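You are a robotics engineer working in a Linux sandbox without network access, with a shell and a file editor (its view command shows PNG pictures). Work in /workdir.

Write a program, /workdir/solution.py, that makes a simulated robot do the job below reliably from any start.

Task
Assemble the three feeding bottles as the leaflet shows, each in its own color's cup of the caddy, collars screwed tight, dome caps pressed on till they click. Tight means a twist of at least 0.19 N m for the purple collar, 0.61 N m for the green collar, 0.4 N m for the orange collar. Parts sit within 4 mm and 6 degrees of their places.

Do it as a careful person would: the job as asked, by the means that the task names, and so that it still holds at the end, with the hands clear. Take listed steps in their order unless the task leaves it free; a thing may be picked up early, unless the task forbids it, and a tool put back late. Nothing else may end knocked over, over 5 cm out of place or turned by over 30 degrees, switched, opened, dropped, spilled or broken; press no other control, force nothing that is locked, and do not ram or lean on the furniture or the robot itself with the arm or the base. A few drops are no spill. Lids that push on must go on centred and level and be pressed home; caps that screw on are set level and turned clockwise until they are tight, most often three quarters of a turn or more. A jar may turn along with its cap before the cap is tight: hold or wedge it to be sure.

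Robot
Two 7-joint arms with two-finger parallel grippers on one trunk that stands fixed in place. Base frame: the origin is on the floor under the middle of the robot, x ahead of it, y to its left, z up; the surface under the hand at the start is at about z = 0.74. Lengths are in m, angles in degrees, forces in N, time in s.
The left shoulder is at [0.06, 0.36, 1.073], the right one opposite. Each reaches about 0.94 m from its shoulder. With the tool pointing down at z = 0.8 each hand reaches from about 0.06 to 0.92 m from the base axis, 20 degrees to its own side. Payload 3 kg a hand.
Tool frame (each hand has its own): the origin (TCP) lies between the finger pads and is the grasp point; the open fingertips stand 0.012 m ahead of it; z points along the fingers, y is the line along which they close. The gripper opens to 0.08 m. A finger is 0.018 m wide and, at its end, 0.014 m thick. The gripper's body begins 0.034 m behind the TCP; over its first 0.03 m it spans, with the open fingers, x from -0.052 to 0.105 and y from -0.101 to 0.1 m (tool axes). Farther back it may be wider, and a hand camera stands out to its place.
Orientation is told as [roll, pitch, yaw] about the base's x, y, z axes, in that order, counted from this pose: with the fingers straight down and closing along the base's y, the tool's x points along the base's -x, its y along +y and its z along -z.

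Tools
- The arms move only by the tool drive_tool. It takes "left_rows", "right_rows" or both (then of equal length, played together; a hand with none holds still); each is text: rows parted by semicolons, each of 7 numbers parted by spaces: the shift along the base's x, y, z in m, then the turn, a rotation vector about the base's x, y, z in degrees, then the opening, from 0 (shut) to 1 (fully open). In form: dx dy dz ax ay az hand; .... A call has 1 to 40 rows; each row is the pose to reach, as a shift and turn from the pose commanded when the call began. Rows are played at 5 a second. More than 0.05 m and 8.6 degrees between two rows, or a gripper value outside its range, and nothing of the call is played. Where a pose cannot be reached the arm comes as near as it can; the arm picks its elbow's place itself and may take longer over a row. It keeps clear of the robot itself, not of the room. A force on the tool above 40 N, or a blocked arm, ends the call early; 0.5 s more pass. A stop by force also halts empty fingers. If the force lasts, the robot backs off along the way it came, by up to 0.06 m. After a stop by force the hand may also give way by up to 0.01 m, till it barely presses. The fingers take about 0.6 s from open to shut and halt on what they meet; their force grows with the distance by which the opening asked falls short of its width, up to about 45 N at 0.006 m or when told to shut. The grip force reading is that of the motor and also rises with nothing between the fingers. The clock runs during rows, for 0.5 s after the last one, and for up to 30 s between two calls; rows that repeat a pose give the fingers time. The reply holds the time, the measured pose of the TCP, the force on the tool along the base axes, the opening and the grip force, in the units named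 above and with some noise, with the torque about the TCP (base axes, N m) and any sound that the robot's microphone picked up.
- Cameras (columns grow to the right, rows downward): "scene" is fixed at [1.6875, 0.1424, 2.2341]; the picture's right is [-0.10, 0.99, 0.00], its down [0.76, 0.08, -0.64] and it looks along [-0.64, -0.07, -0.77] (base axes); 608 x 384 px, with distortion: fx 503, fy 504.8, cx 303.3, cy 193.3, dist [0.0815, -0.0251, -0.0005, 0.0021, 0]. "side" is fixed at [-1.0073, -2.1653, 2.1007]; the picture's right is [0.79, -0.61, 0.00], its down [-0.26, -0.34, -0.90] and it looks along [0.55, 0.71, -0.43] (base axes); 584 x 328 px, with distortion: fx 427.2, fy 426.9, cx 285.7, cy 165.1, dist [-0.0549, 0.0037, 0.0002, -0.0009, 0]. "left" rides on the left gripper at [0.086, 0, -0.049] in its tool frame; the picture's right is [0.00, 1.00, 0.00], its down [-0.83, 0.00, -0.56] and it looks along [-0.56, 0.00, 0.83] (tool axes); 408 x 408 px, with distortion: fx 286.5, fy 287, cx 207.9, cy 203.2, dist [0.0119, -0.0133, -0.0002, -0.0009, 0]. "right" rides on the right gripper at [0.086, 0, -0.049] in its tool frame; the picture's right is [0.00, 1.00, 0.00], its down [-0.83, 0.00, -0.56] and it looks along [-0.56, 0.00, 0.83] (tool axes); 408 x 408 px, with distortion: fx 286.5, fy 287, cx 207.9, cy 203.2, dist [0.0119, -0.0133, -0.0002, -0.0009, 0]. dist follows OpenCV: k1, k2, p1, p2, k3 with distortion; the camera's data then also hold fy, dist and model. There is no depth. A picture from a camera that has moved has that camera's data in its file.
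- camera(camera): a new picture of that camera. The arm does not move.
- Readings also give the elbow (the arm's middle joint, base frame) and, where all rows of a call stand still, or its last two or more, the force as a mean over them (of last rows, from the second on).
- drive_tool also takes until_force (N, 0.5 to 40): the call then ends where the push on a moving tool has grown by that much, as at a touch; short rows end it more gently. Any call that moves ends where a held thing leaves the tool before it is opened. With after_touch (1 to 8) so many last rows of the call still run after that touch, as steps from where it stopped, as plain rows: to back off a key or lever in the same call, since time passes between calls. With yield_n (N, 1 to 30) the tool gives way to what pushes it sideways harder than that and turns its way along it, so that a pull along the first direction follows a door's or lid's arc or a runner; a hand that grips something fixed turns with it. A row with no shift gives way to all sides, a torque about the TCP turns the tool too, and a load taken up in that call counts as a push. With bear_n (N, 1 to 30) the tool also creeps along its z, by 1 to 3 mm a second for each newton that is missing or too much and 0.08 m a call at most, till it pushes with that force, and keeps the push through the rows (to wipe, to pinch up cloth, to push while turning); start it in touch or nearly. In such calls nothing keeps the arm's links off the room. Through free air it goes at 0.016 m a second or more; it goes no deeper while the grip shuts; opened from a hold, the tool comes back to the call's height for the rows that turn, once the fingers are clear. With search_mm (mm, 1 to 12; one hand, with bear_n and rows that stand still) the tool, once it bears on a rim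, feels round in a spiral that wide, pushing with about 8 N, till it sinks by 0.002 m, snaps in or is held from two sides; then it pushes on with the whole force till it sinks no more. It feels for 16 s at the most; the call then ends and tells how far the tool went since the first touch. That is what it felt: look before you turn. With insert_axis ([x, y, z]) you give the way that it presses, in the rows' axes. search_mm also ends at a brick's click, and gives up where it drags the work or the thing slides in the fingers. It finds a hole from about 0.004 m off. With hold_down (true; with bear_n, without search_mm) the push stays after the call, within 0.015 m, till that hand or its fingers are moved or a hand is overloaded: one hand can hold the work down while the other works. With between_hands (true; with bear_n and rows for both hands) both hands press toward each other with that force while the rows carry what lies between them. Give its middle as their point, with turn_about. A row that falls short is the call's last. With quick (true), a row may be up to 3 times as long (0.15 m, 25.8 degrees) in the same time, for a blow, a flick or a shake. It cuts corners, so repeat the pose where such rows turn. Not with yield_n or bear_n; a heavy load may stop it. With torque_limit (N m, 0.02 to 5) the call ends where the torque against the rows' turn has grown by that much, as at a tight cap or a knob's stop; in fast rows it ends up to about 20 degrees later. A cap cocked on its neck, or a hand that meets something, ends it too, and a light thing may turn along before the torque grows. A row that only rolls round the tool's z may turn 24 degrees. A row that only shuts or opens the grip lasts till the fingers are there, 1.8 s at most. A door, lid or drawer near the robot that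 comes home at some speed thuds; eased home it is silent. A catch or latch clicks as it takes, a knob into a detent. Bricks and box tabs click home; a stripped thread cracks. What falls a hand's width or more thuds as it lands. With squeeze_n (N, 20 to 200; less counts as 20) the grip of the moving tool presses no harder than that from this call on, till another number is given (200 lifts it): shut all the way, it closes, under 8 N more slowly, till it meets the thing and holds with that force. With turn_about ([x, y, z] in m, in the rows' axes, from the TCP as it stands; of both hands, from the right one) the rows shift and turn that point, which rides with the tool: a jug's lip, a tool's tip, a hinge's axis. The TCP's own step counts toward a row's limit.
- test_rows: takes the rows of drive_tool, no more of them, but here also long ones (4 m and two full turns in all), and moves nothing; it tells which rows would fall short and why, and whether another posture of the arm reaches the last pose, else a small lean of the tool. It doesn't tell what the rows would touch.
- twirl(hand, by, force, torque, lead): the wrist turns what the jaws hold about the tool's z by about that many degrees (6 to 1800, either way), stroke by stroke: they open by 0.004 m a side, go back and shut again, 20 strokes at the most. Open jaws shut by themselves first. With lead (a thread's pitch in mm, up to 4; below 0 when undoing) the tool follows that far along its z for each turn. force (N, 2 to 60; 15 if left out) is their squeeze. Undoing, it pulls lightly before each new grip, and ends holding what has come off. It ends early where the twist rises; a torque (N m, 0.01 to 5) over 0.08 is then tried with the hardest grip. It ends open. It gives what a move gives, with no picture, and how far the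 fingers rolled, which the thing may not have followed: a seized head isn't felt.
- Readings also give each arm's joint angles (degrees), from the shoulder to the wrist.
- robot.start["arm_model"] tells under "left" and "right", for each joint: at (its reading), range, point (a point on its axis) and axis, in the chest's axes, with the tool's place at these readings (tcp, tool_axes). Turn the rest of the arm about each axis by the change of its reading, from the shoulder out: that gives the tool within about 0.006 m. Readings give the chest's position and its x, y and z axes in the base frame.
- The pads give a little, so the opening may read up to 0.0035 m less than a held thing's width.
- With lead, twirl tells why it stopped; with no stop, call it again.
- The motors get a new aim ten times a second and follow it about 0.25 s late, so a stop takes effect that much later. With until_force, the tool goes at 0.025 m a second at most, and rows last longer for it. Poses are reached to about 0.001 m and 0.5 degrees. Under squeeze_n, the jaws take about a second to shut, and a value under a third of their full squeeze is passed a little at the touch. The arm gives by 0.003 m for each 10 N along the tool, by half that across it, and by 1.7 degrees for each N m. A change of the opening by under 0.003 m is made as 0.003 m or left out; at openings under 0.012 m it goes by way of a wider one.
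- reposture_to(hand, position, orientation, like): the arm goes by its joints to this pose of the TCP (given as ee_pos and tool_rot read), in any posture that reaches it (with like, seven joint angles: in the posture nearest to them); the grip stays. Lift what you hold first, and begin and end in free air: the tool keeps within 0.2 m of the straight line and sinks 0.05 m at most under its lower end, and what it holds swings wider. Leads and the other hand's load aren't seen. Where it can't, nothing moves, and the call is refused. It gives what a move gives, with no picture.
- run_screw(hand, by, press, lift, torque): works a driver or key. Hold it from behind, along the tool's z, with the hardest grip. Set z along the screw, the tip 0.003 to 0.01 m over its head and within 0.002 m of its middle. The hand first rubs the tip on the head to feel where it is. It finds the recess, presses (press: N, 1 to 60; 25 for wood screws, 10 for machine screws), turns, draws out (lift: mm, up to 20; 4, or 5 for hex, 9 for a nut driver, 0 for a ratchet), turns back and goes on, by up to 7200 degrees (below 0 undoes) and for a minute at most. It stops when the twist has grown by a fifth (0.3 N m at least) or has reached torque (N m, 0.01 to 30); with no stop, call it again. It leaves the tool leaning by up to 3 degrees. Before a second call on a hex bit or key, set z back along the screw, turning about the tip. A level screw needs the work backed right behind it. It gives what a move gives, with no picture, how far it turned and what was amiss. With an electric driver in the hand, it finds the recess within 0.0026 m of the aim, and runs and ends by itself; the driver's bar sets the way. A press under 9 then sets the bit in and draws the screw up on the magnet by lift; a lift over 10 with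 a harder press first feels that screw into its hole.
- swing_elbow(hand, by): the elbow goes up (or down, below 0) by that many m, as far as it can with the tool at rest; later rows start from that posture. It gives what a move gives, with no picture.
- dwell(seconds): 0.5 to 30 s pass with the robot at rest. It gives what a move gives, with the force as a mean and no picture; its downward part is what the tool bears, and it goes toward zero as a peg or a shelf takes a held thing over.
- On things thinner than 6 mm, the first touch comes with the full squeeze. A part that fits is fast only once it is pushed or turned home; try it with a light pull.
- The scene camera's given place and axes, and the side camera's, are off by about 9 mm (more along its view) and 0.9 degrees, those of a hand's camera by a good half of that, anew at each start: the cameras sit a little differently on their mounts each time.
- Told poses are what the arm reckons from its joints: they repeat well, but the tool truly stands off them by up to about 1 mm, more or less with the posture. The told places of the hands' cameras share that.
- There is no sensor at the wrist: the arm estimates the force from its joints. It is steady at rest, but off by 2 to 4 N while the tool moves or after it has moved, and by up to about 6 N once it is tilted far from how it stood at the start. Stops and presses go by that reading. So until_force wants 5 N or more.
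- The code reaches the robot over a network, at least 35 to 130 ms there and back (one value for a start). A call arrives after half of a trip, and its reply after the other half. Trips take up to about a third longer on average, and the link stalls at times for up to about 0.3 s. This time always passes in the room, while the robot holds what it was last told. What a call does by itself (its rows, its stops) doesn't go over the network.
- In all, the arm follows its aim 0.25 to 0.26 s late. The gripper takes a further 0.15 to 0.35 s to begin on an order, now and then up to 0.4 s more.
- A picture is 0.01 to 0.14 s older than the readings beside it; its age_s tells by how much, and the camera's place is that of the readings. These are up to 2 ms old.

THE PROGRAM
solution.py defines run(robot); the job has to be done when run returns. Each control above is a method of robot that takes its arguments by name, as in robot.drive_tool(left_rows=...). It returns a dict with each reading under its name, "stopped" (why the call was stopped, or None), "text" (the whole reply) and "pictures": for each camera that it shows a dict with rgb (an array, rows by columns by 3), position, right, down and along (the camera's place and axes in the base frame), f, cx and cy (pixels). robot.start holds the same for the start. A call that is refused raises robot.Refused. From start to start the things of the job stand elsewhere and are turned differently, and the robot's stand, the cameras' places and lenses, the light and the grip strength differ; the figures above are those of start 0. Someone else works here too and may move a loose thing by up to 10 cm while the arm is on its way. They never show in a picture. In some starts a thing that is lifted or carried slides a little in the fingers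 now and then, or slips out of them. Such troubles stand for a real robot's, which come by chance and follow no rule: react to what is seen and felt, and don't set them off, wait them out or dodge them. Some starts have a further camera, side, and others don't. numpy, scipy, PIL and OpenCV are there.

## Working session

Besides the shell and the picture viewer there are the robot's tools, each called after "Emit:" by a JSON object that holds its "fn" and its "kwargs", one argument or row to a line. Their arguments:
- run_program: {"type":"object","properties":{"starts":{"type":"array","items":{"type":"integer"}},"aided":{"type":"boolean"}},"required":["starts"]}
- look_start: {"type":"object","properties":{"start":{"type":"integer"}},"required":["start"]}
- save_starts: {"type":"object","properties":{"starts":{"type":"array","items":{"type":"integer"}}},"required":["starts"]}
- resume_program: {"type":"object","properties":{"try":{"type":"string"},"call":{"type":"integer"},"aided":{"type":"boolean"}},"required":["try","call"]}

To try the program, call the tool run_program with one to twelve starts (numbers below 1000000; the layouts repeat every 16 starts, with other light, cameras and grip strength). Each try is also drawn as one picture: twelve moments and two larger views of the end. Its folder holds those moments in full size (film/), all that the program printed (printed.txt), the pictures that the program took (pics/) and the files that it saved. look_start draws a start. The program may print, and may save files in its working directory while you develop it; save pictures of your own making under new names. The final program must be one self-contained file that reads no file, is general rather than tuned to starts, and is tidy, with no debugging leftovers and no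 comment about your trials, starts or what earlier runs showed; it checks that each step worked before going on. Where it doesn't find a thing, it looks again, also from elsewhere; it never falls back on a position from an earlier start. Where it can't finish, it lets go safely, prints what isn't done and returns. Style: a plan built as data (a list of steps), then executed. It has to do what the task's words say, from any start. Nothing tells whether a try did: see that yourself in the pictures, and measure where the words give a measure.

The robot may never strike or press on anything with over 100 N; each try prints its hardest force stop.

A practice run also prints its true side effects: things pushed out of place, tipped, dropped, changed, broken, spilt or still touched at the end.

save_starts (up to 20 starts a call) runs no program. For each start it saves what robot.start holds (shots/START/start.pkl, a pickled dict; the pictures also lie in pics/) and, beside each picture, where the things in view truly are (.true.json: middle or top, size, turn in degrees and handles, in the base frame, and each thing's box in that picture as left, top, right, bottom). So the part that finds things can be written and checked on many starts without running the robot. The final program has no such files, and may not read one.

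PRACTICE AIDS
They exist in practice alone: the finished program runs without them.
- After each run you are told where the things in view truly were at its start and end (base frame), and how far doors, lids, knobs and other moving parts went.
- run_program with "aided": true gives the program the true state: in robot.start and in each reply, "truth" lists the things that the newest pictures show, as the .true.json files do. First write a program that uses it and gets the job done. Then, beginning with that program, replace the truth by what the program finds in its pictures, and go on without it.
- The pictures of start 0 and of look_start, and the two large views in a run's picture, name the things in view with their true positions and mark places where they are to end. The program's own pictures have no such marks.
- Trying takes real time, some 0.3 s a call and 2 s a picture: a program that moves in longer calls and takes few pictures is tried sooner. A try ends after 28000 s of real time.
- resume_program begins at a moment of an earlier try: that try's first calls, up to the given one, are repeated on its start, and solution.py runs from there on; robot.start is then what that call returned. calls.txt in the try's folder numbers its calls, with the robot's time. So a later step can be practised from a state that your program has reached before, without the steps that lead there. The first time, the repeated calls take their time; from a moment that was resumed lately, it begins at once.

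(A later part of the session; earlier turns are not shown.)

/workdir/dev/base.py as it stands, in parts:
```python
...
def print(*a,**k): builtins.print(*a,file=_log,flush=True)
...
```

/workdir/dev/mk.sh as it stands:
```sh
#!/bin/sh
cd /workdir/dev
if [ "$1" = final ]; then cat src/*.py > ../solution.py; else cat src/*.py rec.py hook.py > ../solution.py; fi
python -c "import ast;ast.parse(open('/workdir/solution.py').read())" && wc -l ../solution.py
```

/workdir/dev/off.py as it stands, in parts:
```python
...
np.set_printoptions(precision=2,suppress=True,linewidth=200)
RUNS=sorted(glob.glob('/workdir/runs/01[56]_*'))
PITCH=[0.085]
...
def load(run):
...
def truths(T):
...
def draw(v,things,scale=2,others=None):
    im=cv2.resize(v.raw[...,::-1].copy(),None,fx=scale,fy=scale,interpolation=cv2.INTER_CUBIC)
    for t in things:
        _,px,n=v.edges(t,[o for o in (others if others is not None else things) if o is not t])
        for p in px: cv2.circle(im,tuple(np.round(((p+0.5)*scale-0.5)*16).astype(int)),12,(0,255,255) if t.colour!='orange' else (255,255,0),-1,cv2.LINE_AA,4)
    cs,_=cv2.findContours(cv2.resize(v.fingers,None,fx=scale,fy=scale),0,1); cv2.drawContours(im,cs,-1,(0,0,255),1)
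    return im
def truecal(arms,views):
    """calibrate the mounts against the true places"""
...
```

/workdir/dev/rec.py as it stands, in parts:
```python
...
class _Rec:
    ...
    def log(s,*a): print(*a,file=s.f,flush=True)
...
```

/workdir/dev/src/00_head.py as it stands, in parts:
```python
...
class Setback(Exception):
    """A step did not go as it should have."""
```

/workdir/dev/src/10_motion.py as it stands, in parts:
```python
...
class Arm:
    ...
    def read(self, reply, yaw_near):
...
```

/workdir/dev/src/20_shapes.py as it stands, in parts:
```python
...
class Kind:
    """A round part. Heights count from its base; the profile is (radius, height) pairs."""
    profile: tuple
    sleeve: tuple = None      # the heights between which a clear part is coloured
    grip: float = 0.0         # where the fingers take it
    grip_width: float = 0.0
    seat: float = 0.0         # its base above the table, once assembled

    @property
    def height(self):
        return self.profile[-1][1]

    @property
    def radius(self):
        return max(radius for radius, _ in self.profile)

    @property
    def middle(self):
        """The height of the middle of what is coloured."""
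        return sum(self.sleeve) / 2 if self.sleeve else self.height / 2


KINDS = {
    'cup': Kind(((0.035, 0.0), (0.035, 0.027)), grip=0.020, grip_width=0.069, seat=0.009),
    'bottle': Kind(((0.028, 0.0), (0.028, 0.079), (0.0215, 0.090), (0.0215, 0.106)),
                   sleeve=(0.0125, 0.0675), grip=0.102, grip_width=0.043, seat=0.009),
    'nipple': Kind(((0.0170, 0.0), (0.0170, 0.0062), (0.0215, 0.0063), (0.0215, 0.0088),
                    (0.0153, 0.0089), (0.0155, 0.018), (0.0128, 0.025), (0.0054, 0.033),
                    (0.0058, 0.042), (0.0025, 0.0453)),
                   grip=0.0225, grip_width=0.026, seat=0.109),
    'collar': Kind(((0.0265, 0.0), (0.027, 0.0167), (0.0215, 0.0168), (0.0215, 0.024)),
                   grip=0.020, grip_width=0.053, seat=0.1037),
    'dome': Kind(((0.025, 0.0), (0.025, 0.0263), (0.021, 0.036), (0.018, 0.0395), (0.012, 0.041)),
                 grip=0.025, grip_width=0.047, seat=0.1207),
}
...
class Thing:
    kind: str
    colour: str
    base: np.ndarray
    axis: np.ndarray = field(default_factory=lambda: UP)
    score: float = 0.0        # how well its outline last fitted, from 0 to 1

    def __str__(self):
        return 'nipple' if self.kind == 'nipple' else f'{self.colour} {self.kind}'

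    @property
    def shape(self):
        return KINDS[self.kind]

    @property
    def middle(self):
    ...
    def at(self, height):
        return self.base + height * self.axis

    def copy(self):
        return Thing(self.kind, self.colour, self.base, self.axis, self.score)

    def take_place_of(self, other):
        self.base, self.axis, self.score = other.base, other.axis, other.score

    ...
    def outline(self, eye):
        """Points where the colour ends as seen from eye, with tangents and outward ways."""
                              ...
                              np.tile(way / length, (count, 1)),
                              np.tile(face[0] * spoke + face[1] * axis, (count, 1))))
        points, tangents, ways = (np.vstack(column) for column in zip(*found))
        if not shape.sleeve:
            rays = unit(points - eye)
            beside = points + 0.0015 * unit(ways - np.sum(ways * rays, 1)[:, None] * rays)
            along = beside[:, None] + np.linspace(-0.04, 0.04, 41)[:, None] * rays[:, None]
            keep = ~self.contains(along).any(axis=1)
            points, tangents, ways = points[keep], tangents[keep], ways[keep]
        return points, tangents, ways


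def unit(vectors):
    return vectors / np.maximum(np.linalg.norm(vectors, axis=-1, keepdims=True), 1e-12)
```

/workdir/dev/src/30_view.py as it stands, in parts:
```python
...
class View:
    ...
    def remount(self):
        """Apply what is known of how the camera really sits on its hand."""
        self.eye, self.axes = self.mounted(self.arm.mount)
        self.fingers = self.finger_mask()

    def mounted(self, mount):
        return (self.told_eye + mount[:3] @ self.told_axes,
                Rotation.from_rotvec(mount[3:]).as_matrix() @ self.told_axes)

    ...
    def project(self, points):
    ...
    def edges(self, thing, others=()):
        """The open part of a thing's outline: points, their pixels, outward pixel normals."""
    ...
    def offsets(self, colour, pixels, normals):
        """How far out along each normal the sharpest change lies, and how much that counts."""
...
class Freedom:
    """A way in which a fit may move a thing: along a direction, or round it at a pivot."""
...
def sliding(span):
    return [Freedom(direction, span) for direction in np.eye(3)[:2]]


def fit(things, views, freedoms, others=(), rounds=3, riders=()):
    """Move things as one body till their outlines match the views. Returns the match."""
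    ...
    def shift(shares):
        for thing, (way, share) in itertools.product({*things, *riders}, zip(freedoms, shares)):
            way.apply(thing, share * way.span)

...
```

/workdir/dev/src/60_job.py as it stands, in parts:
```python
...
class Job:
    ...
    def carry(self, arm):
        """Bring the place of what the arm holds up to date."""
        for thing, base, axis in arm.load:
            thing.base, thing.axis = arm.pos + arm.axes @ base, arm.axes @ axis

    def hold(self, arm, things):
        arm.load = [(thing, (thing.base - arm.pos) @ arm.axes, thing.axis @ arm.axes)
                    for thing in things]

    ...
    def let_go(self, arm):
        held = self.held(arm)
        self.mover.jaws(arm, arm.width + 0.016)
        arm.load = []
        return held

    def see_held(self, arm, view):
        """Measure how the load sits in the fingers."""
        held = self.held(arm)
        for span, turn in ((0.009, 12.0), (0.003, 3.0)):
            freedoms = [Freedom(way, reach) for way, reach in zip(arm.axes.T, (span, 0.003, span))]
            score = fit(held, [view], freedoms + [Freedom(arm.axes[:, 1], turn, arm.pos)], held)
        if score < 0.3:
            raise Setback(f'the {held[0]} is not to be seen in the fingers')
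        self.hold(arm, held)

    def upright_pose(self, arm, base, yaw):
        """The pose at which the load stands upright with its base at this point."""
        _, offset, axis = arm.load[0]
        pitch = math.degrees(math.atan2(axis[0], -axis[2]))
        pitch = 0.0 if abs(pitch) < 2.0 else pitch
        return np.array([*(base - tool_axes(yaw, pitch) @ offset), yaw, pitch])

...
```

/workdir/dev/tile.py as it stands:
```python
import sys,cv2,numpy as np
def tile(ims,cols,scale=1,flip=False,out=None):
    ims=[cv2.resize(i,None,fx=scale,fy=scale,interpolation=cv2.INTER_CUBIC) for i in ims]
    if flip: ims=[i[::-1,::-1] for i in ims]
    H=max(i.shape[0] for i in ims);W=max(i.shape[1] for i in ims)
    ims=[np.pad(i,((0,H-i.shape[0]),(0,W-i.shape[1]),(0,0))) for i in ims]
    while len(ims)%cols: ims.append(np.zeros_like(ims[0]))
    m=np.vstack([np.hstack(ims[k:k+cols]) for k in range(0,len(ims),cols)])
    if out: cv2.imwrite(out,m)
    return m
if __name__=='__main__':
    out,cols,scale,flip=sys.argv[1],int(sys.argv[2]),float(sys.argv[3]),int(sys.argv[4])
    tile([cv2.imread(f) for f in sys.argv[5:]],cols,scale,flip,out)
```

```bash
cd /workdir/dev; cat > shape2.py <<'EOF'
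# joint fit of profiles, mounts and places; places are free but tied loosely to the truth
from off import *
import dataclasses, scipy.sparse as sp
from scipy.spatial import cKDTree
PAR={'bottle':([0.028,0.0125,0.0675],lambda p:dict(profile=((p[0],0.),(p[0],0.079),(0.0215,0.090),(0.0215,0.106)),sleeve=(p[1],p[2]))),
 'cup':([0.035,0.027],lambda p:dict(profile=((p[0],0.),(p[0],p[1])))),
 'collar':([0.0265,0.0265,0.0167,0.021,0.024],lambda p:dict(profile=((p[0],0.),(p[1],p[2]),(p[3],p[2]+1e-4),(p[3],p[4])))),
 'dome':([0.025,0.025,0.0263,0.021,0.018,0.012,0.041],lambda p:dict(profile=((p[0],0.),(p[1],p[2]),(p[3],0.036),(p[4],0.0395),(p[5],p[6])))),
 'nipple':([0.0205,0.0075,0.015,0.015,0.012,0.0075,0.005,0.0052,0.045,0.0158],lambda p:dict(profile=((p[9],0.),(p[9],p[1]-0.0013),(p[0],p[1]-0.00125),(p[0],p[1]+0.00125),(p[2],p[1]+0.0013),(p[3],0.018),(p[4],0.024),(p[5],0.029),(p[6],0.033),(p[7],0.042),(0.0025,p[8]))))}
P={k:np.array(v[0]) for k,v in PAR.items()}
def setp(k,p): KINDS[k]=dataclasses.replace(KINDS[k],**PAR[k][1](p))
for k in P: setp(k,P[k])
runs=[r for a in sys.argv[1:] for r in sorted(glob.glob('/workdir/runs/'+a))]
D=[]
for r in runs:
    arms,V=load(r); truecal(arms,V[:8]); D.append((r,arms,V))
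idx={}; n=0
for k in P: idx[k]=np.arange(n,n+len(P[k])); n+=len(P[k])
for r,arms,V in D:
    for a in arms.values(): idx[a]=np.arange(n,n+6); n+=6
NG=n; keys={}; shift={}
def items(r,v):
    T=truths(v.truth); out=[]
    for t in T:
        held=np.linalg.norm((t.at(t.shape.grip)-v.tool[0]))<0.006
        key=(r,str(t),*np.round(t.base,3),v.n if held else 0); out.append((t,key,held))
    return T,out
for rnd in range(4):
    rows=[]; 
    for r,arms,V in D:
        for v in V:
            T,its=items(r,v)
            for t,key,held in its: t.base=t.base+shift.get(key,0)
            for t,key,held in its:
                d=np.linalg.norm(t.middle-v.eye)
                if d>0.5: continue
                O=[o for o in T if o is not t]; c=t.copy()
                if len(v.edges(t,O)[0])<30 or fit([c],[v],sliding(0.003),O,rounds=2)<0.45: continue
                _,px,nn=v.edges(c,O); o,w=v.offsets(c.colour,px,nn); g=w>0.5
                if g.sum()<15: continue
                e=(px+o[:,None]*nn)[g]
                def res(t=t):
                    pts,tg,ways=t.outline(v.eye); px=v.project(pts); nr=unit(v.project(pts+1e-4*tg)-px)[:,::-1]*[1,-1]
                    nr*=np.sign(np.sum((v.project(pts+1e-4*ways)-px)*nr,1))[:,None]
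                    j=cKDTree(px).query(e)[1]; return np.sum((e-px[j])*nr[j],1)
                r0=res(); J=[]; k=t.kind
                for ee in np.eye(len(P[k])): setp(k,P[k]+2e-4*ee); J.append((res()-r0)/2e-4)
                setp(k,P[k]); e0,a0=v.eye,v.axes
                for ee in np.eye(6): v.eye,v.axes=v.mounted(v.arm.mount+3e-4*ee); J.append((res()-r0)/3e-4)
                v.eye,v.axes=e0,a0
                for ee in np.eye(3): c=t.copy(); c.base=t.base+2e-4*ee; J.append((res(c)-r0)/2e-4)
                if key not in keys: keys[key]=(np.arange(n,n+3),held,v); n+=3
                rows.append((np.r_[idx[k],idx[v.arm],keys[key][0]],np.stack(J,1),r0,k,held,d))
    H=np.zeros((n,n)); b=np.zeros(n)
    for cols,J,r0,k,held,d in rows:
        w=1/(1+(r0/1.0)**2)/(0.5**2)*min(1,12/len(r0))*(1 if d<0.25 else 0.25)
        H[np.ix_(cols,cols)]+=(J.T*w)@J; b[cols]-=(J.T*w)@r0
    for k in P: H[idx[k],idx[k]]+=1/0.001**2; b[idx[k]]-=(P[k]-PAR[k][0])/0.001**2
    for r,arms,V in D:
        for a in arms.values(): H[idx[a],idx[a]]+=1/0.02**2
    for key,(cols,held,v) in keys.items():
        s=shift.get(key,np.zeros(3)); W=1/np.array([0.0008,0.0008,0.0005 if key[4]>0.7495 else 0.00005])**2
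        H[cols,cols]+=W; b[cols]-=W*s
    x=np.linalg.solve(H,b)
    for k in P: P[k]=P[k]+x[idx[k]]; setp(k,P[k])
    for r,arms,V in D:
        for a in arms.values(): a.mount=a.mount+x[idx[a]]
        for v in V: v.remount()
    for key,(cols,held,v) in keys.items(): shift[key]=shift.get(key,0)+x[cols]
    print('round',rnd,len(rows))
    for k in P:
        hr=[np.abs(r[2]) for r in rows if r[3]==k and r[4]]
        print('  ',k,P[k]*1000,'mad',np.median(np.abs(np.hstack([r[2] for r in rows if r[3]==k]))).round(2),'held',len(hr),np.median(np.hstack(hr+[[0]])).round(2),flush=True)
for k in P: print(k,np.round(np.array(KINDS[k].profile),4).tolist(),KINDS[k].sleeve)
for r,arms,V in D: print(r[-10:],[np.r_[a.mount[:3]*1000,np.degrees(a.mount[3:])] for a in arms.values()])
pickle.dump({r:{h:a.mount for h,a in arms.items()} for r,arms,V in D},open('mounts2.pkl','wb'))
EOF
time python shape2.py 020_* 015_* 016_start1*; grep -A16 "survey" ../runs/020_start1/log.txt | tail -2 | cut -c1-200;  grep -A18 "survey" ../runs/020_start1/log.txt | tail -3 | cut -c1-200
```

```text
round 0 693
   bottle [28.14 12.35 67.2 ] mad 1.13 held 4 2.65
   cup [35.08 26.46] mad 1.33 held 0 0.0
   collar [26.73 26.57 16.75 20.98 23.87] mad 1.1 held 0 0.0
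   dome [25.11 25.06 25.75 20.58 17.71 12.   41.  ] mad 0.89 held 0 0.0
   nipple [20.77  7.4  14.78 15.07 12.01  7.52  5.02  5.38 45.21 15.85] mad 1.35 held 3 5.92
round 1 724
   bottle [28.27 12.55 67.39] mad 0.53 held 4 0.78
   cup [35.13 26.23] mad 0.57 held 0 0.0
   collar [26.78 26.76 16.68 21.04 23.82] mad 0.55 held 0 0.0
   dome [25.19 25.13 25.57 20.52 17.58 12.   41.  ] mad 0.41 held 0 0.0
   nipple [21.34  7.38 14.76 15.25 12.7   7.32  5.22  5.66 45.34 16.02] mad 0.86 held 3 1.68
round 2 719
   bottle [28.3  12.55 67.38] mad 0.43 held 4 0.35
   cup [35.15 26.15] mad 0.51 held 0 0.0
   collar [26.8  26.91 16.57 21.08 23.78] mad 0.44 held 0 0.0
   dome [25.21 25.15 25.56 20.5  17.55 12.   41.  ] mad 0.35 held 0 0.0
   nipple [21.53  7.35 14.96 15.41 13.08  7.08  5.33  5.76 45.45 16.12] mad 0.53 held 3 1.06
round 3 718
   bottle [28.31 12.58 67.41] mad 0.41 held 4 0.34
   cup [35.16 26.14] mad 0.49 held 0 0.0
   collar [26.8  27.02 16.42 21.16 23.74] mad 0.42 held 0 0.0
   dome [25.21 25.16 25.58 20.53 17.6  12.   41.  ] mad 0.33 held 0 0.0
   nipple [21.67  7.31 15.06 15.48 13.41  7.05  5.29  5.78 45.47 16.2 ] mad 0.43 held 3 0.95
bottle [[0.0283, 0.0], [0.0283, 0.079], [0.0215, 0.09], [0.0215, 0.106]] (np.float64(0.01257656244228527), np.float64(0.06740715510510141))
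cup [[0.0352, 0.0], [0.0352, 0.0261]] None
collar [[0.0268, 0.0], [0.027, 0.0164], [0.0212, 0.0165], [0.0212, 0.0237]] None
dome [[0.0252, 0.0], [0.0252, 0.0256], [0.0205, 0.036], [0.0176, 0.0395], [0.012, 0.041]] None
nipple [[0.0162, 0.0], [0.0162, 0.006], [0.0217, 0.0061], [0.0217, 0.0086], [0.0151, 0.0086], [0.0155, 0.018], [0.0134, 0.024], [0.007, 0.029], [0.0053, 0.033], [0.0058, 0.042], [0.0025, 0.0455]] None
020_start1 [array([-1.49,  1.6 , -2.23, -0.23, -0.56,  0.4 ]), array([-4.45,  2.67,  7.32, -0.33, -0.34,  0.02])]
15_start18 [array([2.16, 1.04, 2.8 , 0.13, 0.25, 0.13]), array([-1.88, -4.2 , 10.58,  0.06,  0.3 ,  0.03])]
15_start29 [array([ 2.12,  1.73,  0.94,  0.22,  0.2 , -0.06]), array([ 2.5 , -3.73, -0.3 ,  0.15,  0.23,  0.15])]
6_start104 [array([-2.07,  1.99, -1.81,  0.5 , -0.05, -0.06]), array([ 3.19, -1.94, -1.56,  0.43, -0.12,  0.05])]
6_start121 [array([ 1.54, -5.41, 10.3 ,  0.17,  0.55, -0.46]), array([ 2.08,  1.77,  2.92, -0.16,  0.38, -0.36])]
6_start139 [array([ 2.7 ,  1.57, -9.96, -0.09, -0.38, -0.13]), array([  5.38,  -2.12, -11.04,  -0.1 ,  -0.15,  -0.25])]
6_start158 [array([-3.23, -0.54, -1.77, -0.37,  0.17, -0.62]), array([-0.31, -1.73,  4.23,  0.73, -0.26,  0.08])]
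6_start175 [array([-2.12,  4.26,  3.45,  0.04, -0.55,  0.55]), array([-0.57, -2.34, -0.54, -0.14, -0.28, -0.04])]
     purple bottle [0.6013 0.2365 0.74  ] lean=0.0 s=0.71 err=[0.3 0.5 0. ] tilt=0
     [-0.      0.0022 -0.0018 -0.0035 -0.0064  0.0057]
     [-0.      0.0022 -0.0018 -0.0035 -0.0064  0.0057]
     [-0.0029  0.0029  0.0063 -0.0069 -0.0042 -0.0034]
     [0.6, 0.6, 1.05, 1.05, 1.05, 1.05, 1.05, 1.05, 1.05, 1.05, 0.82, 0.82, 0.81, 0.81, 0.81, 0.8, 0.8, 1.05, 1.05, 1.05, 1.05, 1.05, 1.02, 0.6]
real	1m56.094s
user	1m55.280s
sys	0m0.998s
```

```bash
cd /workdir/dev; python - <<'EOF'
from off import *
r='/workdir/runs/020_start1'
arms,V=load(r); M=pickle.load(open('mounts2.pkl','rb'))[r]
for h,a in arms.items(): a.mount=M[h]
for v in V: v.remount()
ims=[]
for i in (21,25,29):
    v=V[i]; T=[t for t in truths(v.truth) if t.kind=='nipple' and t.base[2]>0.87]
    print(i,(T[0].base-v.tool[0])@v.tool[1]*1000)
    ims.append(draw(v,T,4)[0:760,400:1250])
tile(ims,3,0.75,True,'../v/a.png')
EOF
```

```text
21 [ 0.68 -0.68 23.05]
25 [-1.43  0.13 22.55]
29 [ 0.28 -0.44 21.85]
```

View /workdir/v/a.png

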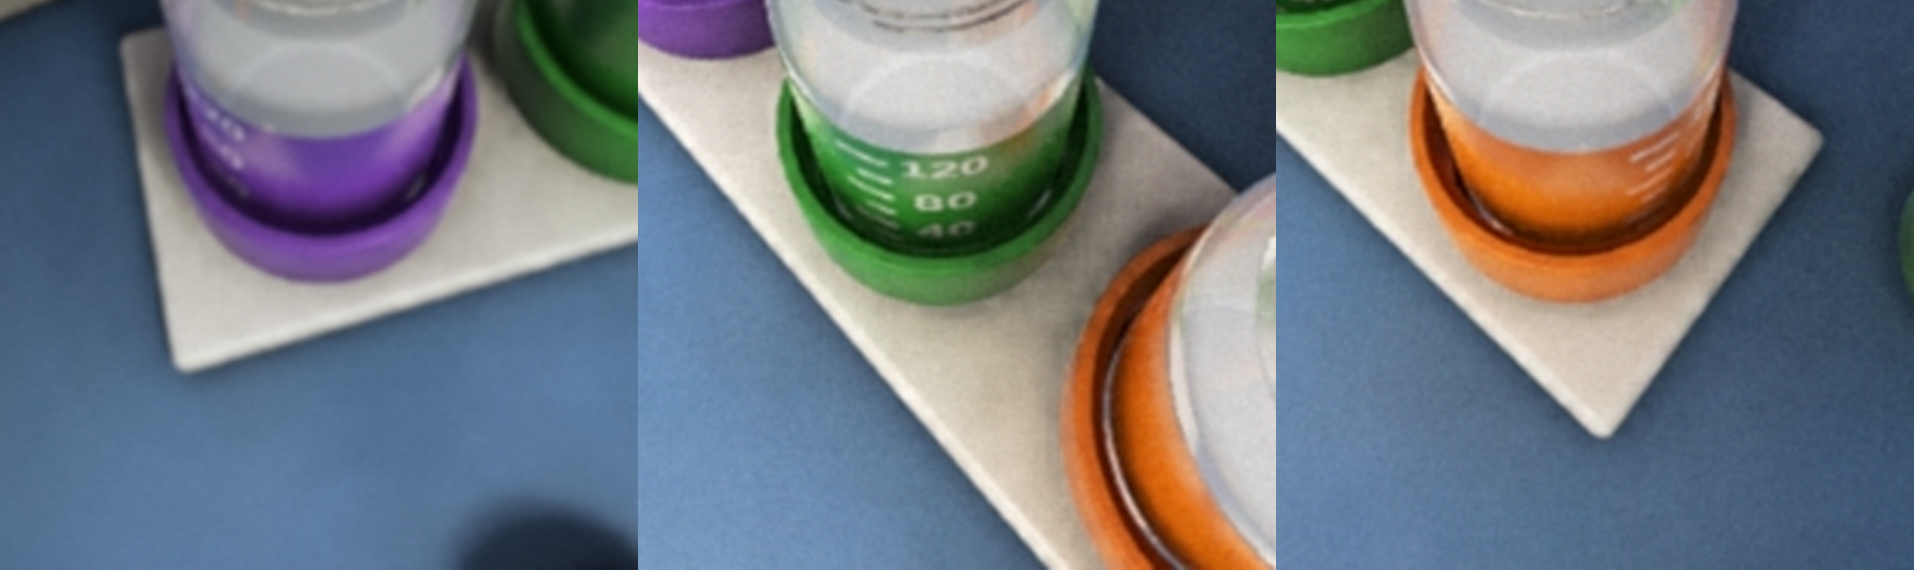

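```bash
cd /workdir/dev; python - <<'EOF'
from off import *
r='/workdir/runs/020_start1'
arms,V=load(r); M=pickle.load(open('mounts2.pkl','rb'))[r]
for h,a in arms.items(): a.mount=M[h]
for v in V: v.remount()
ims=[]
for i in (21,25,29):
    v=V[i]; T=[t for t in truths(v.truth) if t.kind=='nipple' and t.base[2]>0.87]
    ims.append(draw(v,T,4)[-760:,400:1250])
tile(ims,3,0.75,True,'../v/a.png')
EOF
```

```text
(no output)
```

View /workdir/v/a.png

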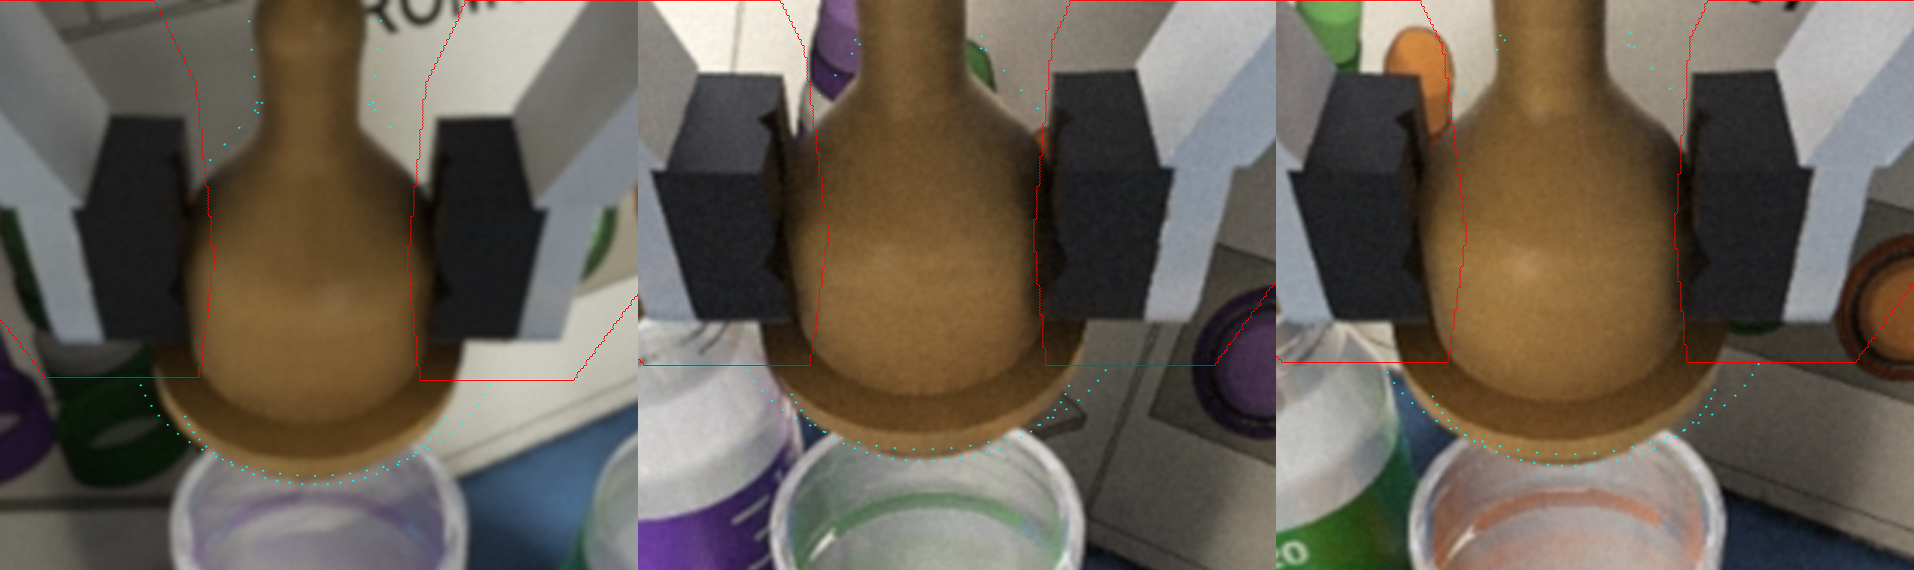

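```bash
cd /workdir/dev && python - <<'EOF'
p='src/20_shapes.py'; s=open(p).read()
s=s.replace('''    seat: float = 0.0         # its base above the table, once assembled
''','''    seat: float = 0.0         # its base above the table, once assembled
    give: float = 0.0         # the share of its width that it loses in a grip
''')
s=s.replace('''    'cup': Kind(((0.035, 0.0), (0.035, 0.027))''','''    'cup': Kind(((0.035, 0.0), (0.035, 0.0263))''')
s=s.replace('''Kind(((0.0170, 0.0), (0.0170, 0.0062), (0.0215, 0.0063), (0.0215, 0.0088),
                    (0.0153, 0.0089), (0.0155, 0.018), (0.0128, 0.025), (0.0054, 0.033),
                    (0.0058, 0.042), (0.0025, 0.0453)),
                   grip=0.0225, grip_width=0.026, seat=0.109)''','''Kind(((0.0162, 0.0), (0.0162, 0.006), (0.0216, 0.0061), (0.0216, 0.0086),
                    (0.0151, 0.0087), (0.0154, 0.018), (0.0133, 0.024), (0.007, 0.029),
                    (0.0053, 0.033), (0.0057, 0.042), (0.0025, 0.0453)),
                   grip=0.0225, grip_width=0.026, seat=0.109, give=0.13)''')
s=s.replace("((0.0265, 0.0), (0.027, 0.0167), (0.0215, 0.0168), (0.0215, 0.024))","((0.0268, 0.0), (0.027, 0.0164), (0.0212, 0.0165), (0.0212, 0.0238))")
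s=s.replace('''((0.025, 0.0), (0.025, 0.0263), (0.021, 0.036), (0.018, 0.0395), (0.012, 0.041)),
                 grip=0.025, grip_width=0.047, seat=0.1207)''','''((0.025, 0.0), (0.025, 0.0257), (0.0205, 0.036), (0.0175, 0.0395), (0.012, 0.041)),
                 grip=0.025, grip_width=0.047, seat=0.1207, give=0.05)''')
s=s.replace('''    score: float = 0.0        # how well its outline last fitted, from 0 to 1
''','''    score: float = 0.0        # how well its outline last fitted, from 0 to 1
    pinch: np.ndarray = None  # the line along which fingers squeeze it
''')
s=s.replace("self.axis, self.score)\n\n    def take","self.axis, self.score, self.pinch)\n\n    def take")
s=s.replace('''ways[keep]
        return points, tangents, ways
''','''ways[keep]
        if self.pinch is not None:
            squash = np.eye(3) - shape.give * np.outer(self.pinch, self.pinch)
            points, tangents = self.base + (points - self.base) @ squash, tangents @ squash
        return points, tangents, ways
''')
open(p,'w').write(s)
p='src/60_job.py'; s=open(p).read()
s=s.replace('''            thing.base, thing.axis = arm.pos + arm.axes @ base, arm.axes @ axis
''','''            thing.base, thing.axis = arm.pos + arm.axes @ base, arm.axes @ axis
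            thing.pinch = arm.axes[:, 1] if len(arm.load) == 1 else None
''')
s=s.replace('''        arm.load = []
        return held
''','''        arm.load = []
        for thing in held:
            thing.pinch = None
        return held
''')
a=s.index("    def see_held"); b=s.index("    def upright_pose")
s=s[:a]+'''    def see_held(self, arm, view):
        """Measure how the load sits in the fingers: as taken or lower, unless it plainly isn't."""
        held, (ahead, across, along) = self.held(arm), arm.axes.T
        slid, swung = [thing.copy() for thing in held], [thing.copy() for thing in held]
        for span, turn in ((0.009, 12.0), (0.003, 3.0)):
            freedoms = [Freedom(across, 0.003), Freedom(along, span)]
            fit(slid, [view], freedoms, slid)
            fit(swung, [view], freedoms + [Freedom(ahead, span), Freedom(across, turn, arm.pos)], swung)
        best = swung if swung[0].score > slid[0].score + 0.15 else slid
        if best[0].score < 0.3:
            raise Setback(f'the {held[0]} is not to be seen in the fingers')
        for thing, copy in zip(held, best):
            thing.take_place_of(copy)
        self.hold(arm, held)

'''+s[b:]
open(p,'w').write(s)
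EOF
./mk.sh; python - <<'EOF'
from off import *
import dataclasses
r='/workdir/runs/020_start1'
arms,V=load(r); M=pickle.load(open('mounts2.pkl','rb'))[r]
for h,a in arms.items(): a.mount=M[h]
for v in V: v.remount()
for g in (0.08,0.10,0.12,0.14,0.16):
  KINDS['nipple']=dataclasses.replace(KINDS['nipple'],give=g)
  for i in (21,25,29):
    v=V[i]; t=[t for t in truths(v.truth) if t.kind=='nipple' and t.base[2]>0.87][0]; t.pinch=v.tool[1][:,1]
    c=t.copy(); A=v.tool[1].T
    fit([t],[v],[Freedom(A[1],0.003),Freedom(A[2],0.009)]); fit([c],[v],[Freedom(A[1],0.003),Freedom(A[2],0.009),Freedom(A[0],0.009),Freedom(A[1],12,v.tool[0])])
    print(g,i,(t.base-v.tool[0])@v.tool[1]*1000,round(t.score,2),(c.base-v.tool[0])@v.tool[1]*1000,round(c.lean,1),round(c.score,2))
EOF
```

```text
1442 ../solution.py
0.08 21 [ 0.68 -0.5  23.18] 0.72 [ 0.86 -0.39 23.61] 2.3 0.74
0.08 25 [-1.43  1.19 22.9 ] 0.61 [-2.41  0.59 24.07] 0.9 0.67
0.08 29 [ 0.28  1.04 22.53] 0.66 [ 0.63  0.96 22.9 ] 2.9 0.65
0.1 21 [ 0.68 -0.33 23.16] 0.77 [ 1.31 -0.27 23.33] 2.7 0.77
0.1 25 [-1.43  0.49 22.9 ] 0.66 [-2.15  0.68 23.74] 0.6 0.69
0.1 29 [ 0.28  0.9  22.5 ] 0.7 [ 0.54  0.89 22.72] 1.9 0.68
0.12 21 [ 0.68 -0.15 23.14] 0.82 [ 1.81 -0.2  22.91] 2.9 0.79
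0.12 25 [-1.43  0.65 22.94] 0.71 [-2.05  0.62 23.49] 0.0 0.72
0.12 29 [ 0.28  0.84 22.46] 0.75 [ 0.6   0.84 22.48] 1.1 0.72
0.14 21 [ 0.68 -0.11 23.13] 0.82 [ 2.36 -0.15 22.51] 3.2 0.79
0.14 25 [-1.43  0.64 22.95] 0.74 [-1.68  0.6  23.15] 0.1 0.74
0.14 29 [ 0.28  0.81 22.45] 0.79 [ 0.77  0.82 22.19] 0.5 0.77
0.16 21 [ 0.68 -0.09 23.12] 0.81 [ 2.24 -0.13 22.29] 2.1 0.77
0.16 25 [-1.43  0.6  22.98] 0.77 [-1.13  0.59 22.65] 0.2 0.79
0.16 29 [ 0.28  0.84 22.56] 0.8 [ 1.22  0.83 21.75] 0.3 0.82
```

```bash
cd /workdir/dev && sed -i 's/give=0.13/give=0.15/' src/20_shapes.py && ./mk.sh; cat > L.sh <<'EOF'
#!/bin/sh
# brief log of a run: L.sh RUN [tail lines]
grep -E "^(==|  --|!!|\*\*)" /workdir/runs/$1*/log.txt | cut -c1-170 | tail -${2:-40}
EOF
chmod +x L.sh
```

```text
1442 ../solution.py
```

Emit:
{"fn": "run_program", "kwargs": {
  "starts": [1],
  "aided": true
}}

```text
start 1: the program ran to its end; ended at 648 s after 441 calls; force stops 0; side effects: fb orange collar is still touched; picture: runs/021_start1/film.png
truly, at the start (base frame, m): bottle caddy middle [0.713, 0.005, 0.758], turned -101.0 degrees; purple feeding bottle middle [0.601, 0.236, 0.793], turned -83.0 degrees; bottle nipple middle [0.44, -0.191, 0.762], turned -79.0 degrees; green feeding bottle middle [0.677, -0.269, 0.793], turned -176.0 degrees; bottle nipple middle [0.556, -0.012, 0.762], turned 144.0 degrees; orange feeding bottle middle [0.737, 0.198, 0.793], turned -93.0 degrees; bottle nipple middle [0.629, -0.177, 0.762], turned 44.0 degrees; purple collar middle [0.53, -0.211, 0.752], turned -79.0 degrees; purple dome cap middle [0.442, 0.124, 0.76], turned 144.0 degrees; green collar middle [0.498, 0.229, 0.752], turned -3.0 degrees; green dome cap middle [0.726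, -0.179, 0.76], turned -27.0 degrees; orange collar middle [0.764, -0.329, 0.752], turned -59.0 degrees; orange dome cap middle [0.6, 0.088, 0.76], turned -15.0 degrees; leaflet middle [0.902, 0.075, 0.873], turned -88.0 degrees
truly, at the end (base frame, m): bottle caddy middle [0.713, 0.007, 0.758], turned -102.0 degrees; purple feeding bottle middle [0.73, 0.09, 0.802], turned 61.0 degrees; bottle nipple middle [0.694, -0.078, 0.928], turned 78.0 degrees; green feeding bottle middle [0.714, 0.007, 0.802], turned 2.0 degrees; bottle nipple middle [0.73, 0.09, 0.872], turned -56.0 degrees; orange feeding bottle middle [0.696, -0.079, 0.858], turned 24.0 degrees; bottle nipple middle [0.715, 0.008, 0.872], turned -137.0 degrees; purple collar middle [0.73, 0.09, 0.856], turned -170.0 degrees; purple dome cap middle [0.442, 0.124, 0.76], turned 144.0 degrees; green collar middle [0.714, 0.007, 0.856], turned -153.0 degrees; green dome cap middle [0.726, -0.179, 0.76], turned -27.0 degrees; orange collar middle [0.695, -0.078, 0.911], turned -113.0 degrees; orange dome cap middle [0.6, 0.088, 0.76], turned -15.0 degrees; leaflet middle [0.902, 0.075, 0.873], turned -88.0 degrees
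  ~~~~~~~~~~~^^^^^^^^^^^^^^^^^^^^^^^
  File "solution.py", line 1423, in w
    try: r=fn(self,*a,**k)
           ~~^^^^^^^^^^^^^
  File "solution.py", line 1168, in put_on
    raise Setback(f'the {held[0]} does not go into its place')
<run_path>.Setback: the orange bottle does not go into its place
```

```bash
cd /workdir; dev/L.sh 021 200 | grep -v "sight True\|== take\|aim_point\|== put_on" | tail -36; grep -n "== tighten orange" runs/021_start1/log.txt; awk '/== tighten orange/{f=1} f' runs/021_start1/log.txt | grep -v "^ *File\|^    [a-z~^]" | cut -c1-175 | head -75
```

```text
  -- check_seat True nipple [0.7138 0.0074 0.849 ] lean=0.0 s=0.68 err=[-0.2  1.4 -0.4] tilt=0
== seat nipple orange
  -- see_held nipple [ 0.6979 -0.0764  0.8803] lean=0.3 s=0.80 err=[-1.1  1.7 -0.1] tilt=0 in tool [ 0.6  1.9 22.8] [-0.3  0. ]
  -- check_seat True nipple [ 0.6957 -0.0765  0.849 ] lean=0.0 s=0.80 err=[-0.3  2.5 -0.4] tilt=0
== seat collar purple
  -- see_held purple collar [0.7313 0.0894 0.9032] lean=0.2 s=0.90 err=[ 1.3  0.3 -0.9] tilt=0 in tool [-0.4  1.3 20.4] [-0.2  0.3]
  -- check_seat True purple collar [0.7305 0.0886 0.8492] lean=0.0 s=0.83 err=[ 1.5  0.6 -0.9] tilt=0
== run_down purple
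  -- check_seat True purple collar [0.7271 0.087  0.8437] lean=0.0 s=0.75 err=[-0.9 -1.  -0.4] tilt=0
== tighten purple
  -- see_held purple bottle [0.5197 0.0503 0.9861] lean=0.2 s=0.65 err=[-1.3  0.5  2.1] tilt=0 in tool [  0.5  -0.  114. ] [0.  0.5]
  -- twist 0.69
  -- see_held purple bottle [0.7268 0.0944 0.8023] lean=4.4 s=0.71 err=[ 2.2  1.1 -0.9] tilt=4 in tool [  6.7   0.5 117.3] [-4.4  0.5]
  -- check_seat True purple collar [0.7294 0.0898 0.8437] lean=0.0 s=0.76 err=[ 0.4  1.8 -0.4] tilt=0
== seat collar green
  -- see_held green collar [0.7161 0.0073 0.9049] lean=0.3 s=0.82 err=[ 2.1  0.4 -0.2] tilt=0 in tool [-0.1  1.6 20.1] [-0.2  0.4]
  -- check_seat True green collar [0.7174 0.0036 0.8492] lean=0.0 s=0.58 err=[ 4.4 -1.4 -3.9] tilt=8
== run_down green
  -- check_seat True green collar [0.713  0.0072 0.8437] lean=0.0 s=0.78 err=[-0.  -0.8 -0.4] tilt=0
== tighten green
  -- see_held green bottle [0.5194 0.0507 0.985 ] lean=0.2 s=0.64 err=[-1.4  0.8  2. ] tilt=0 in tool [  0.4   0.6 115.1] [-0.1  0.2]
  -- twist 1.18
  -- see_held green bottle [0.7159 0.0066 0.8032] lean=0.2 s=0.54 err=[1.7 1.5 1.2] tilt=1 in tool [  0.4   1.3 116.1] [-0.1  0.2]
  -- check_seat True green collar [0.7156 0.0083 0.8437] lean=0.0 s=0.72 err=[ 0.6  1.3 -0.4] tilt=0
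== seat collar orange
  -- see_held orange collar [ 0.6975 -0.0736  0.9042] lean=0.1 s=0.75 err=[-1.6  1.5  0.1] tilt=0 in tool [-0.2  2.2 18.9] [-0.1 -0.1]
  -- check_seat True orange collar [ 0.6973 -0.0758  0.8492] lean=0.0 s=0.57 err=[-0.7  1.2 -0.9] tilt=0
== run_down orange
  -- check_seat True orange collar [ 0.6941 -0.0765  0.8437] lean=0.0 s=0.88 err=[-0.9  0.5 -0.4] tilt=0
== tighten orange
  -- see_held orange bottle [ 0.5205 -0.0497  0.9828] lean=0.4 s=0.81 err=[-0.8  1.6 -0.2] tilt=1 in tool [ -0.2   1.  117.5] [ 0.1 -0.1]
  -- twist 0.81
  -- see_held orange bottle [ 0.6892 -0.082   0.8069] lean=6.6 s=0.63 err=[-1.5  2.  -0.4] tilt=6 in tool [ 12.5   1.4 116.3] [-6.8 -0.1]
  -- see_held orange bottle [ 0.6958 -0.0771  0.8053] lean=0.1 s=0.64 err=[-1.3  1.9  0.3] tilt=2 in tool [ 12.5   1.2 116.4] [-6.8 -0.1]
  -- see_held orange bottle [ 0.6958 -0.0769  0.8051] lean=0.1 s=0.61 err=[-1.2  2.2  0.1] tilt=2 in tool [ 12.5   1.  116.8] [-6.8 -0.1]
!! setback in put_on the orange bottle does not go into its place
549:== tighten orange
== tighten orange
#401 [592] R 1r p=[0.6942, -0.0769, 0.9178] r=[0.0, -0.1, -65.1] F=[-0.6, 0.7, -1.2] Tz=-0.17 w=0.0685 q=[65, 50, -54, 89, 43, 64, 66] 
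#402 [594] R 6r p=[0.6936, -0.0765, 0.9181] r=[-0.2, 0.1, 29.4] F=[0.4, -0.5, 0.5] Tz=0.02 w=0.0685 q=[56, 42, -40, 90, 30, 59, -22] 
#403 pic 62 right
  -- sight True orange collar [ 0.6939 -0.0752  0.8437] lean=0.0 s=0.80 err=[-1.1  1.8 -0.4] tilt=0
#404 [595] R 2r p=[0.6943, -0.0748, 0.8855] r=[-0.2, 0.1, 29.2] F=[-0.7, -1.2, 1.5] Tz=0.1 w=0.0685 q=[55, 45, -38, 90, 32, 56, -22] 
#405 [596] R 4r p=[0.694, -0.0757, 0.8662] r=[-0.2, 0.1, 29.2] F=[0.4, -0.9, 0.3] Tz=0.12 w=0.0685 q=[54, 47, -37, 90, 32, 54, -23] 
#406 [598] R 4r p=[0.6937, -0.0746, 0.8667] r=[-0.2, 0.1, 29.2] F=[-0.4, -1.8, 0.9] Tz=-0.04 w=0.0685 q=[55, 47, -38, 90, 34, 55, -23] 
#407 [599] R 4r p=[0.6937, -0.0746, 0.8667] r=[-0.2, 0.1, 29.2] F=[-0.4, -1.6, 1.0] Tz=-0.04 w=0.0685 q=[55, 47, -38, 90, 34, 55, -23] 
#408 [601] R 4r p=[0.6941, -0.0754, 0.8665] r=[-0.1, 0.1, 29.2] F=[-1.0, -0.8, -1.4] Tz=-0.05 w=0.0529 q=[55, 47, -38, 90, 34, 55, -24] {'squeeze_n': 200}
#409 [602] R 5r p=[0.6938, -0.0752, 0.9062] r=[-0.1, 0.2, 29.2] F=[-0.9, -1.4, -1.5] Tz=-0.16 w=0.0529 q=[56, 44, -40, 90, 31, 58, -22] 
#410 [604] R 3r p=[0.6938, -0.0755, 1.0339] r=[-0.2, 0.2, 29.2] F=[0.2, 0.2, -1.2] Tz=-0.02 w=0.0529 q=[57, 35, -44, 84, 25, 71, -19] 
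#411 [605] R 6r p=[0.5199, -0.0498, 1.1003] r=[-0.4, -0.2, 0.3] F=[-1.3, -1.7, -0.7] Tz=-0.04 w=0.0529 q=[89, 0, -55, 114, 0, 66, 34] 
#412 pic 63 right
  -- see_held orange bottle [ 0.5205 -0.0497  0.9828] lean=0.4 s=0.81 err=[-0.8  1.6 -0.2] tilt=1 in tool [ -0.2   1.  117.5] [ 0.1 -0.1]
#413 [608] L 11r p=[0.4799, 0.0987, 1.0722] r=[0.5, -45.1, -74.9] F=[-2.0, 2.4, -0.4] Tz=-0.27 w=0.08 q=[71, -25, -42, 149, 42, 23, -83] 
#414 [612] L 6r p=[0.4935, 0.0499, 1.0231] r=[116.9, -89.9, 168.9] F=[-2.0, 2.3, -2.1] Tz=-0.49 w=0.08 q=[115, -99, -91, 153, 21, -16, -118] 
#415 [613] L 6r p=[0.5191, -0.0472, 1.0232] r=[88.0, -90.0, -163.3] F=[-2.4, 3.5, 0.0] Tz=-0.48 w=0.08 q=[135, -99, -92, 140, 7, -21, -106] 
#416 [615] L 4r p=[0.5192, -0.047, 1.023] r=[77.6, -90.0, -152.8] F=[-2.0, 2.5, 0.0] Tz=-0.53 w=0.0548 q=[135, -99, -92, 140, 7, -21, -106] {'squeeze_n': 200}
#417 [616] R 4r p=[0.52, -0.0498, 1.1] r=[-0.4, -0.2, 0.3] F=[-1.1, 0.4, -1.4] Tz=-0.02 w=0.0529 q=[89, 0, -55, 114, 0, 66, 34] 
#418 [618] R 4r p=[0.5197, -0.0501, 1.1] r=[-0.2, 0.0, -2.8] F=[0.0, -1.6, -1.4] Tz=0.78 w=0.0527 q=[89, 0, -55, 114, 0, 66, 37] 
#419 [619] R 2r p=[0.5201, -0.0496, 1.1001] r=[-0.2, -0.1, -1.3] F=[-0.3, -0.5, 1.1] Tz=-0.2 w=0.0527 q=[89, 0, -55, 114, 0, 66, 35] 
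  -- twist 0.81
#420 [621] L 4r p=[0.5194, -0.0469, 1.0227] r=[157.8, -89.8, 127.0] F=[-0.9, 3.8, -2.6] Tz=-0.59 w=0.0798 q=[135, -99, -92, 140, 7, -21, -106] 
#421 [622] L 3r p=[0.4926, 0.05, 1.0225] r=[155.5, -89.8, 129.5] F=[-1.3, 1.5, -0.2] Tz=-0.46 w=0.0798 q=[115, -97, -95, 154, 7, -14, -105] 
#422 [624] L 6r p=[0.4813, 0.0987, 1.0721] r=[-0.3, -45.1, -74.9] F=[-1.2, 0.7, -1.6] Tz=-0.18 w=0.0798 q=[84, -33, -56, 151, 20, 19, -67] 
#423 [626] L 11r p=[0.3492, 0.5002, 1.1009] r=[-0.4, -0.2, -0.2] F=[1.5, 0.9, -1.0] Tz=0.06 w=0.0798 q=[-3, -46, -20, 152, -14, 72, -12] 
== put_on right bottle orange
#424 [628] R 6r p=[0.701, -0.0779, 1.0335] r=[0.2, -0.1, 29.0] F=[0.4, -0.7, -2.1] Tz=0.04 w=0.0527 q=[56, 37, -44, 82, 26, 72, -19] 
#425 [630] R 4r p=[0.7003, -0.0771, 0.9233] r=[-0.1, -0.2, 29.2] F=[-0.4, -0.6, -0.7] Tz=-0.04 w=0.0527 q=[56, 43, -41, 89, 31, 60, -22] 
#426 pic 64 right
  -- see_held orange bottle [ 0.6892 -0.082   0.8069] lean=6.6 s=0.63 err=[-1.5  2.  -0.4] tilt=6 in tool [ 12.5   1.4 116.3] [-6.8 -0.1]
  -- aim_point [ 0.6952 -0.0757  0.749 ] orange cup [ 0.6952 -0.0757  0.749 ] lean=0.0 s=0.60 err=[-0.2  0.4  0. ] tilt=0
#427 [631] R 2r p=[0.6952, -0.0783, 0.8986] r=[-0.2, -6.8, 29.1] F=[-0.1, -0.1, -1.3] Tz=0.14 w=0.0527 q=[58, 42, -40, 97, 36, 47, -26] 
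#428 [632] R 4r p=[0.6941, -0.0768, 0.8983] r=[-0.2, -6.8, 29.1] F=[-0.9, -1.9, -1.5] Tz=0.05 w=0.0527 q=[58, 42, -40, 97, 36, 47, -26] 
#429 [634] R 4r p=[0.6948, -0.0778, 0.8982] r=[-0.2, -6.8, 29.1] F=[-0.2, -0.9, -0.8] Tz=0.1 w=0.0527 q=[58, 42, -40, 97, 36, 47, -26] 
#430 [636] R 11r p=[0.6947, -0.077, 0.8845] r=[-0.1, -6.8, 29.1] F=[-0.5, 1.0, 1.0] Tz=0.06 w=0.0527 q=[57, 43, -39, 97, 37, 46, -26] {'until_force': 6.0}
    >> stopped in row 6 (right hand): touch
#431 [637] R 3r p=[0.695, -0.0785, 0.9224] r=[-0.2, -6.8, 29.1] F=[0.4, -2.0, -1.4] Tz=0.06 w=0.0527 q=[58, 39, -41, 97, 34, 49, -25] 
#432 pic 65 right
  -- see_held orange bottle [ 0.6958 -0.0771  0.8053] lean=0.1 s=0.64 err=[-1.3  1.9  0.3] tilt=2 in tool [ 12.5   1.2 116.4] [-6.8 -0.1]
  -- aim_point [ 0.6951 -0.0756  0.749 ] orange cup [ 0.6951 -0.0756  0.749 ] lean=0.0 s=0.80 err=[-0.3  0.5  0. ] tilt=0
#433 [638] R 2r p=[0.6944, -0.0774, 0.898] r=[-0.2, -6.8, 29.1] F=[-1.2, -0.6, 0.3] Tz=0.12 w=0.0527 q=[57, 41, -39, 97, 35, 47, -26] 
#434 [639] R 4r p=[0.6942, -0.0771, 0.8981] r=[-0.2, -6.8, 29.1] F=[-0.9, -0.5, 0.0] Tz=0.09 w=0.0527 q=[58, 41, -39, 97, 35, 47, -26] 
#435 [641] R 11r p=[0.6943, -0.076, 0.8834] r=[-0.2, -6.8, 29.1] F=[-0.6, 1.5, -0.1] Tz=0.3 w=0.0527 q=[57, 42, -38, 97, 36, 46, -26] {'until_force': 6.0}
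    >> stopped in row 6 (right hand): touch
#436 [642] R 3r p=[0.6949, -0.0781, 0.9225] r=[-0.2, -6.8, 29.1] F=[-1.2, 0.8, -2.2] Tz=0.04 w=0.0527 q=[58, 39, -40, 97, 32, 49, -24] 
#437 pic 66 right
  -- see_held orange bottle [ 0.6958 -0.0769  0.8051] lean=0.1 s=0.61 err=[-1.2  2.2  0.1] tilt=2 in tool [ 12.5   1.  116.8] [-6.8 -0.1]
  -- aim_point [ 0.695  -0.0756  0.749 ] orange cup [ 0.695  -0.0756  0.749 ] lean=0.0 s=0.81 err=[-0.3  0.6  0. ] tilt=0
#438 [644] R 2r p=[0.6945, -0.0771, 0.8983] r=[-0.2, -6.8, 29.1] F=[0.4, -0.6, 0.0] Tz=0.06 w=0.0527 q=[56, 41, -38, 97, 34, 46, -25] 
#439 [645] R 4r p=[0.6945, -0.0772, 0.8986] r=[-0.2, -6.8, 29.1] F=[0.2, -0.4, 0.4] Tz=0.09 w=0.0527 q=[57, 41, -38, 97, 34, 46, -25] 
#440 [647] R 11r p=[0.6944, -0.0766, 0.8838] r=[-0.1, -6.9, 29.1] F=[0.0, 1.3, -0.1] Tz=0.3 w=0.0527 q=[56, 42, -37, 97, 34, 45, -25] {'until_force': 6.0}
    >> stopped in row 7 (right hand): touch
#441 [648] R 3r p=[0.6935, -0.0784, 0.9221] r=[-0.2, -6.8, 29.1] F=[0.2, 0.4, -1.1] Tz=-0.08 w=0.0527 q=[57, 38, -39, 97, 31, 48, -24] 
!! setback in put_on the orange bottle does not go into its place
Traceback (most recent call last):
<run_path>.Setback: the orange bottle does not go into its place
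```

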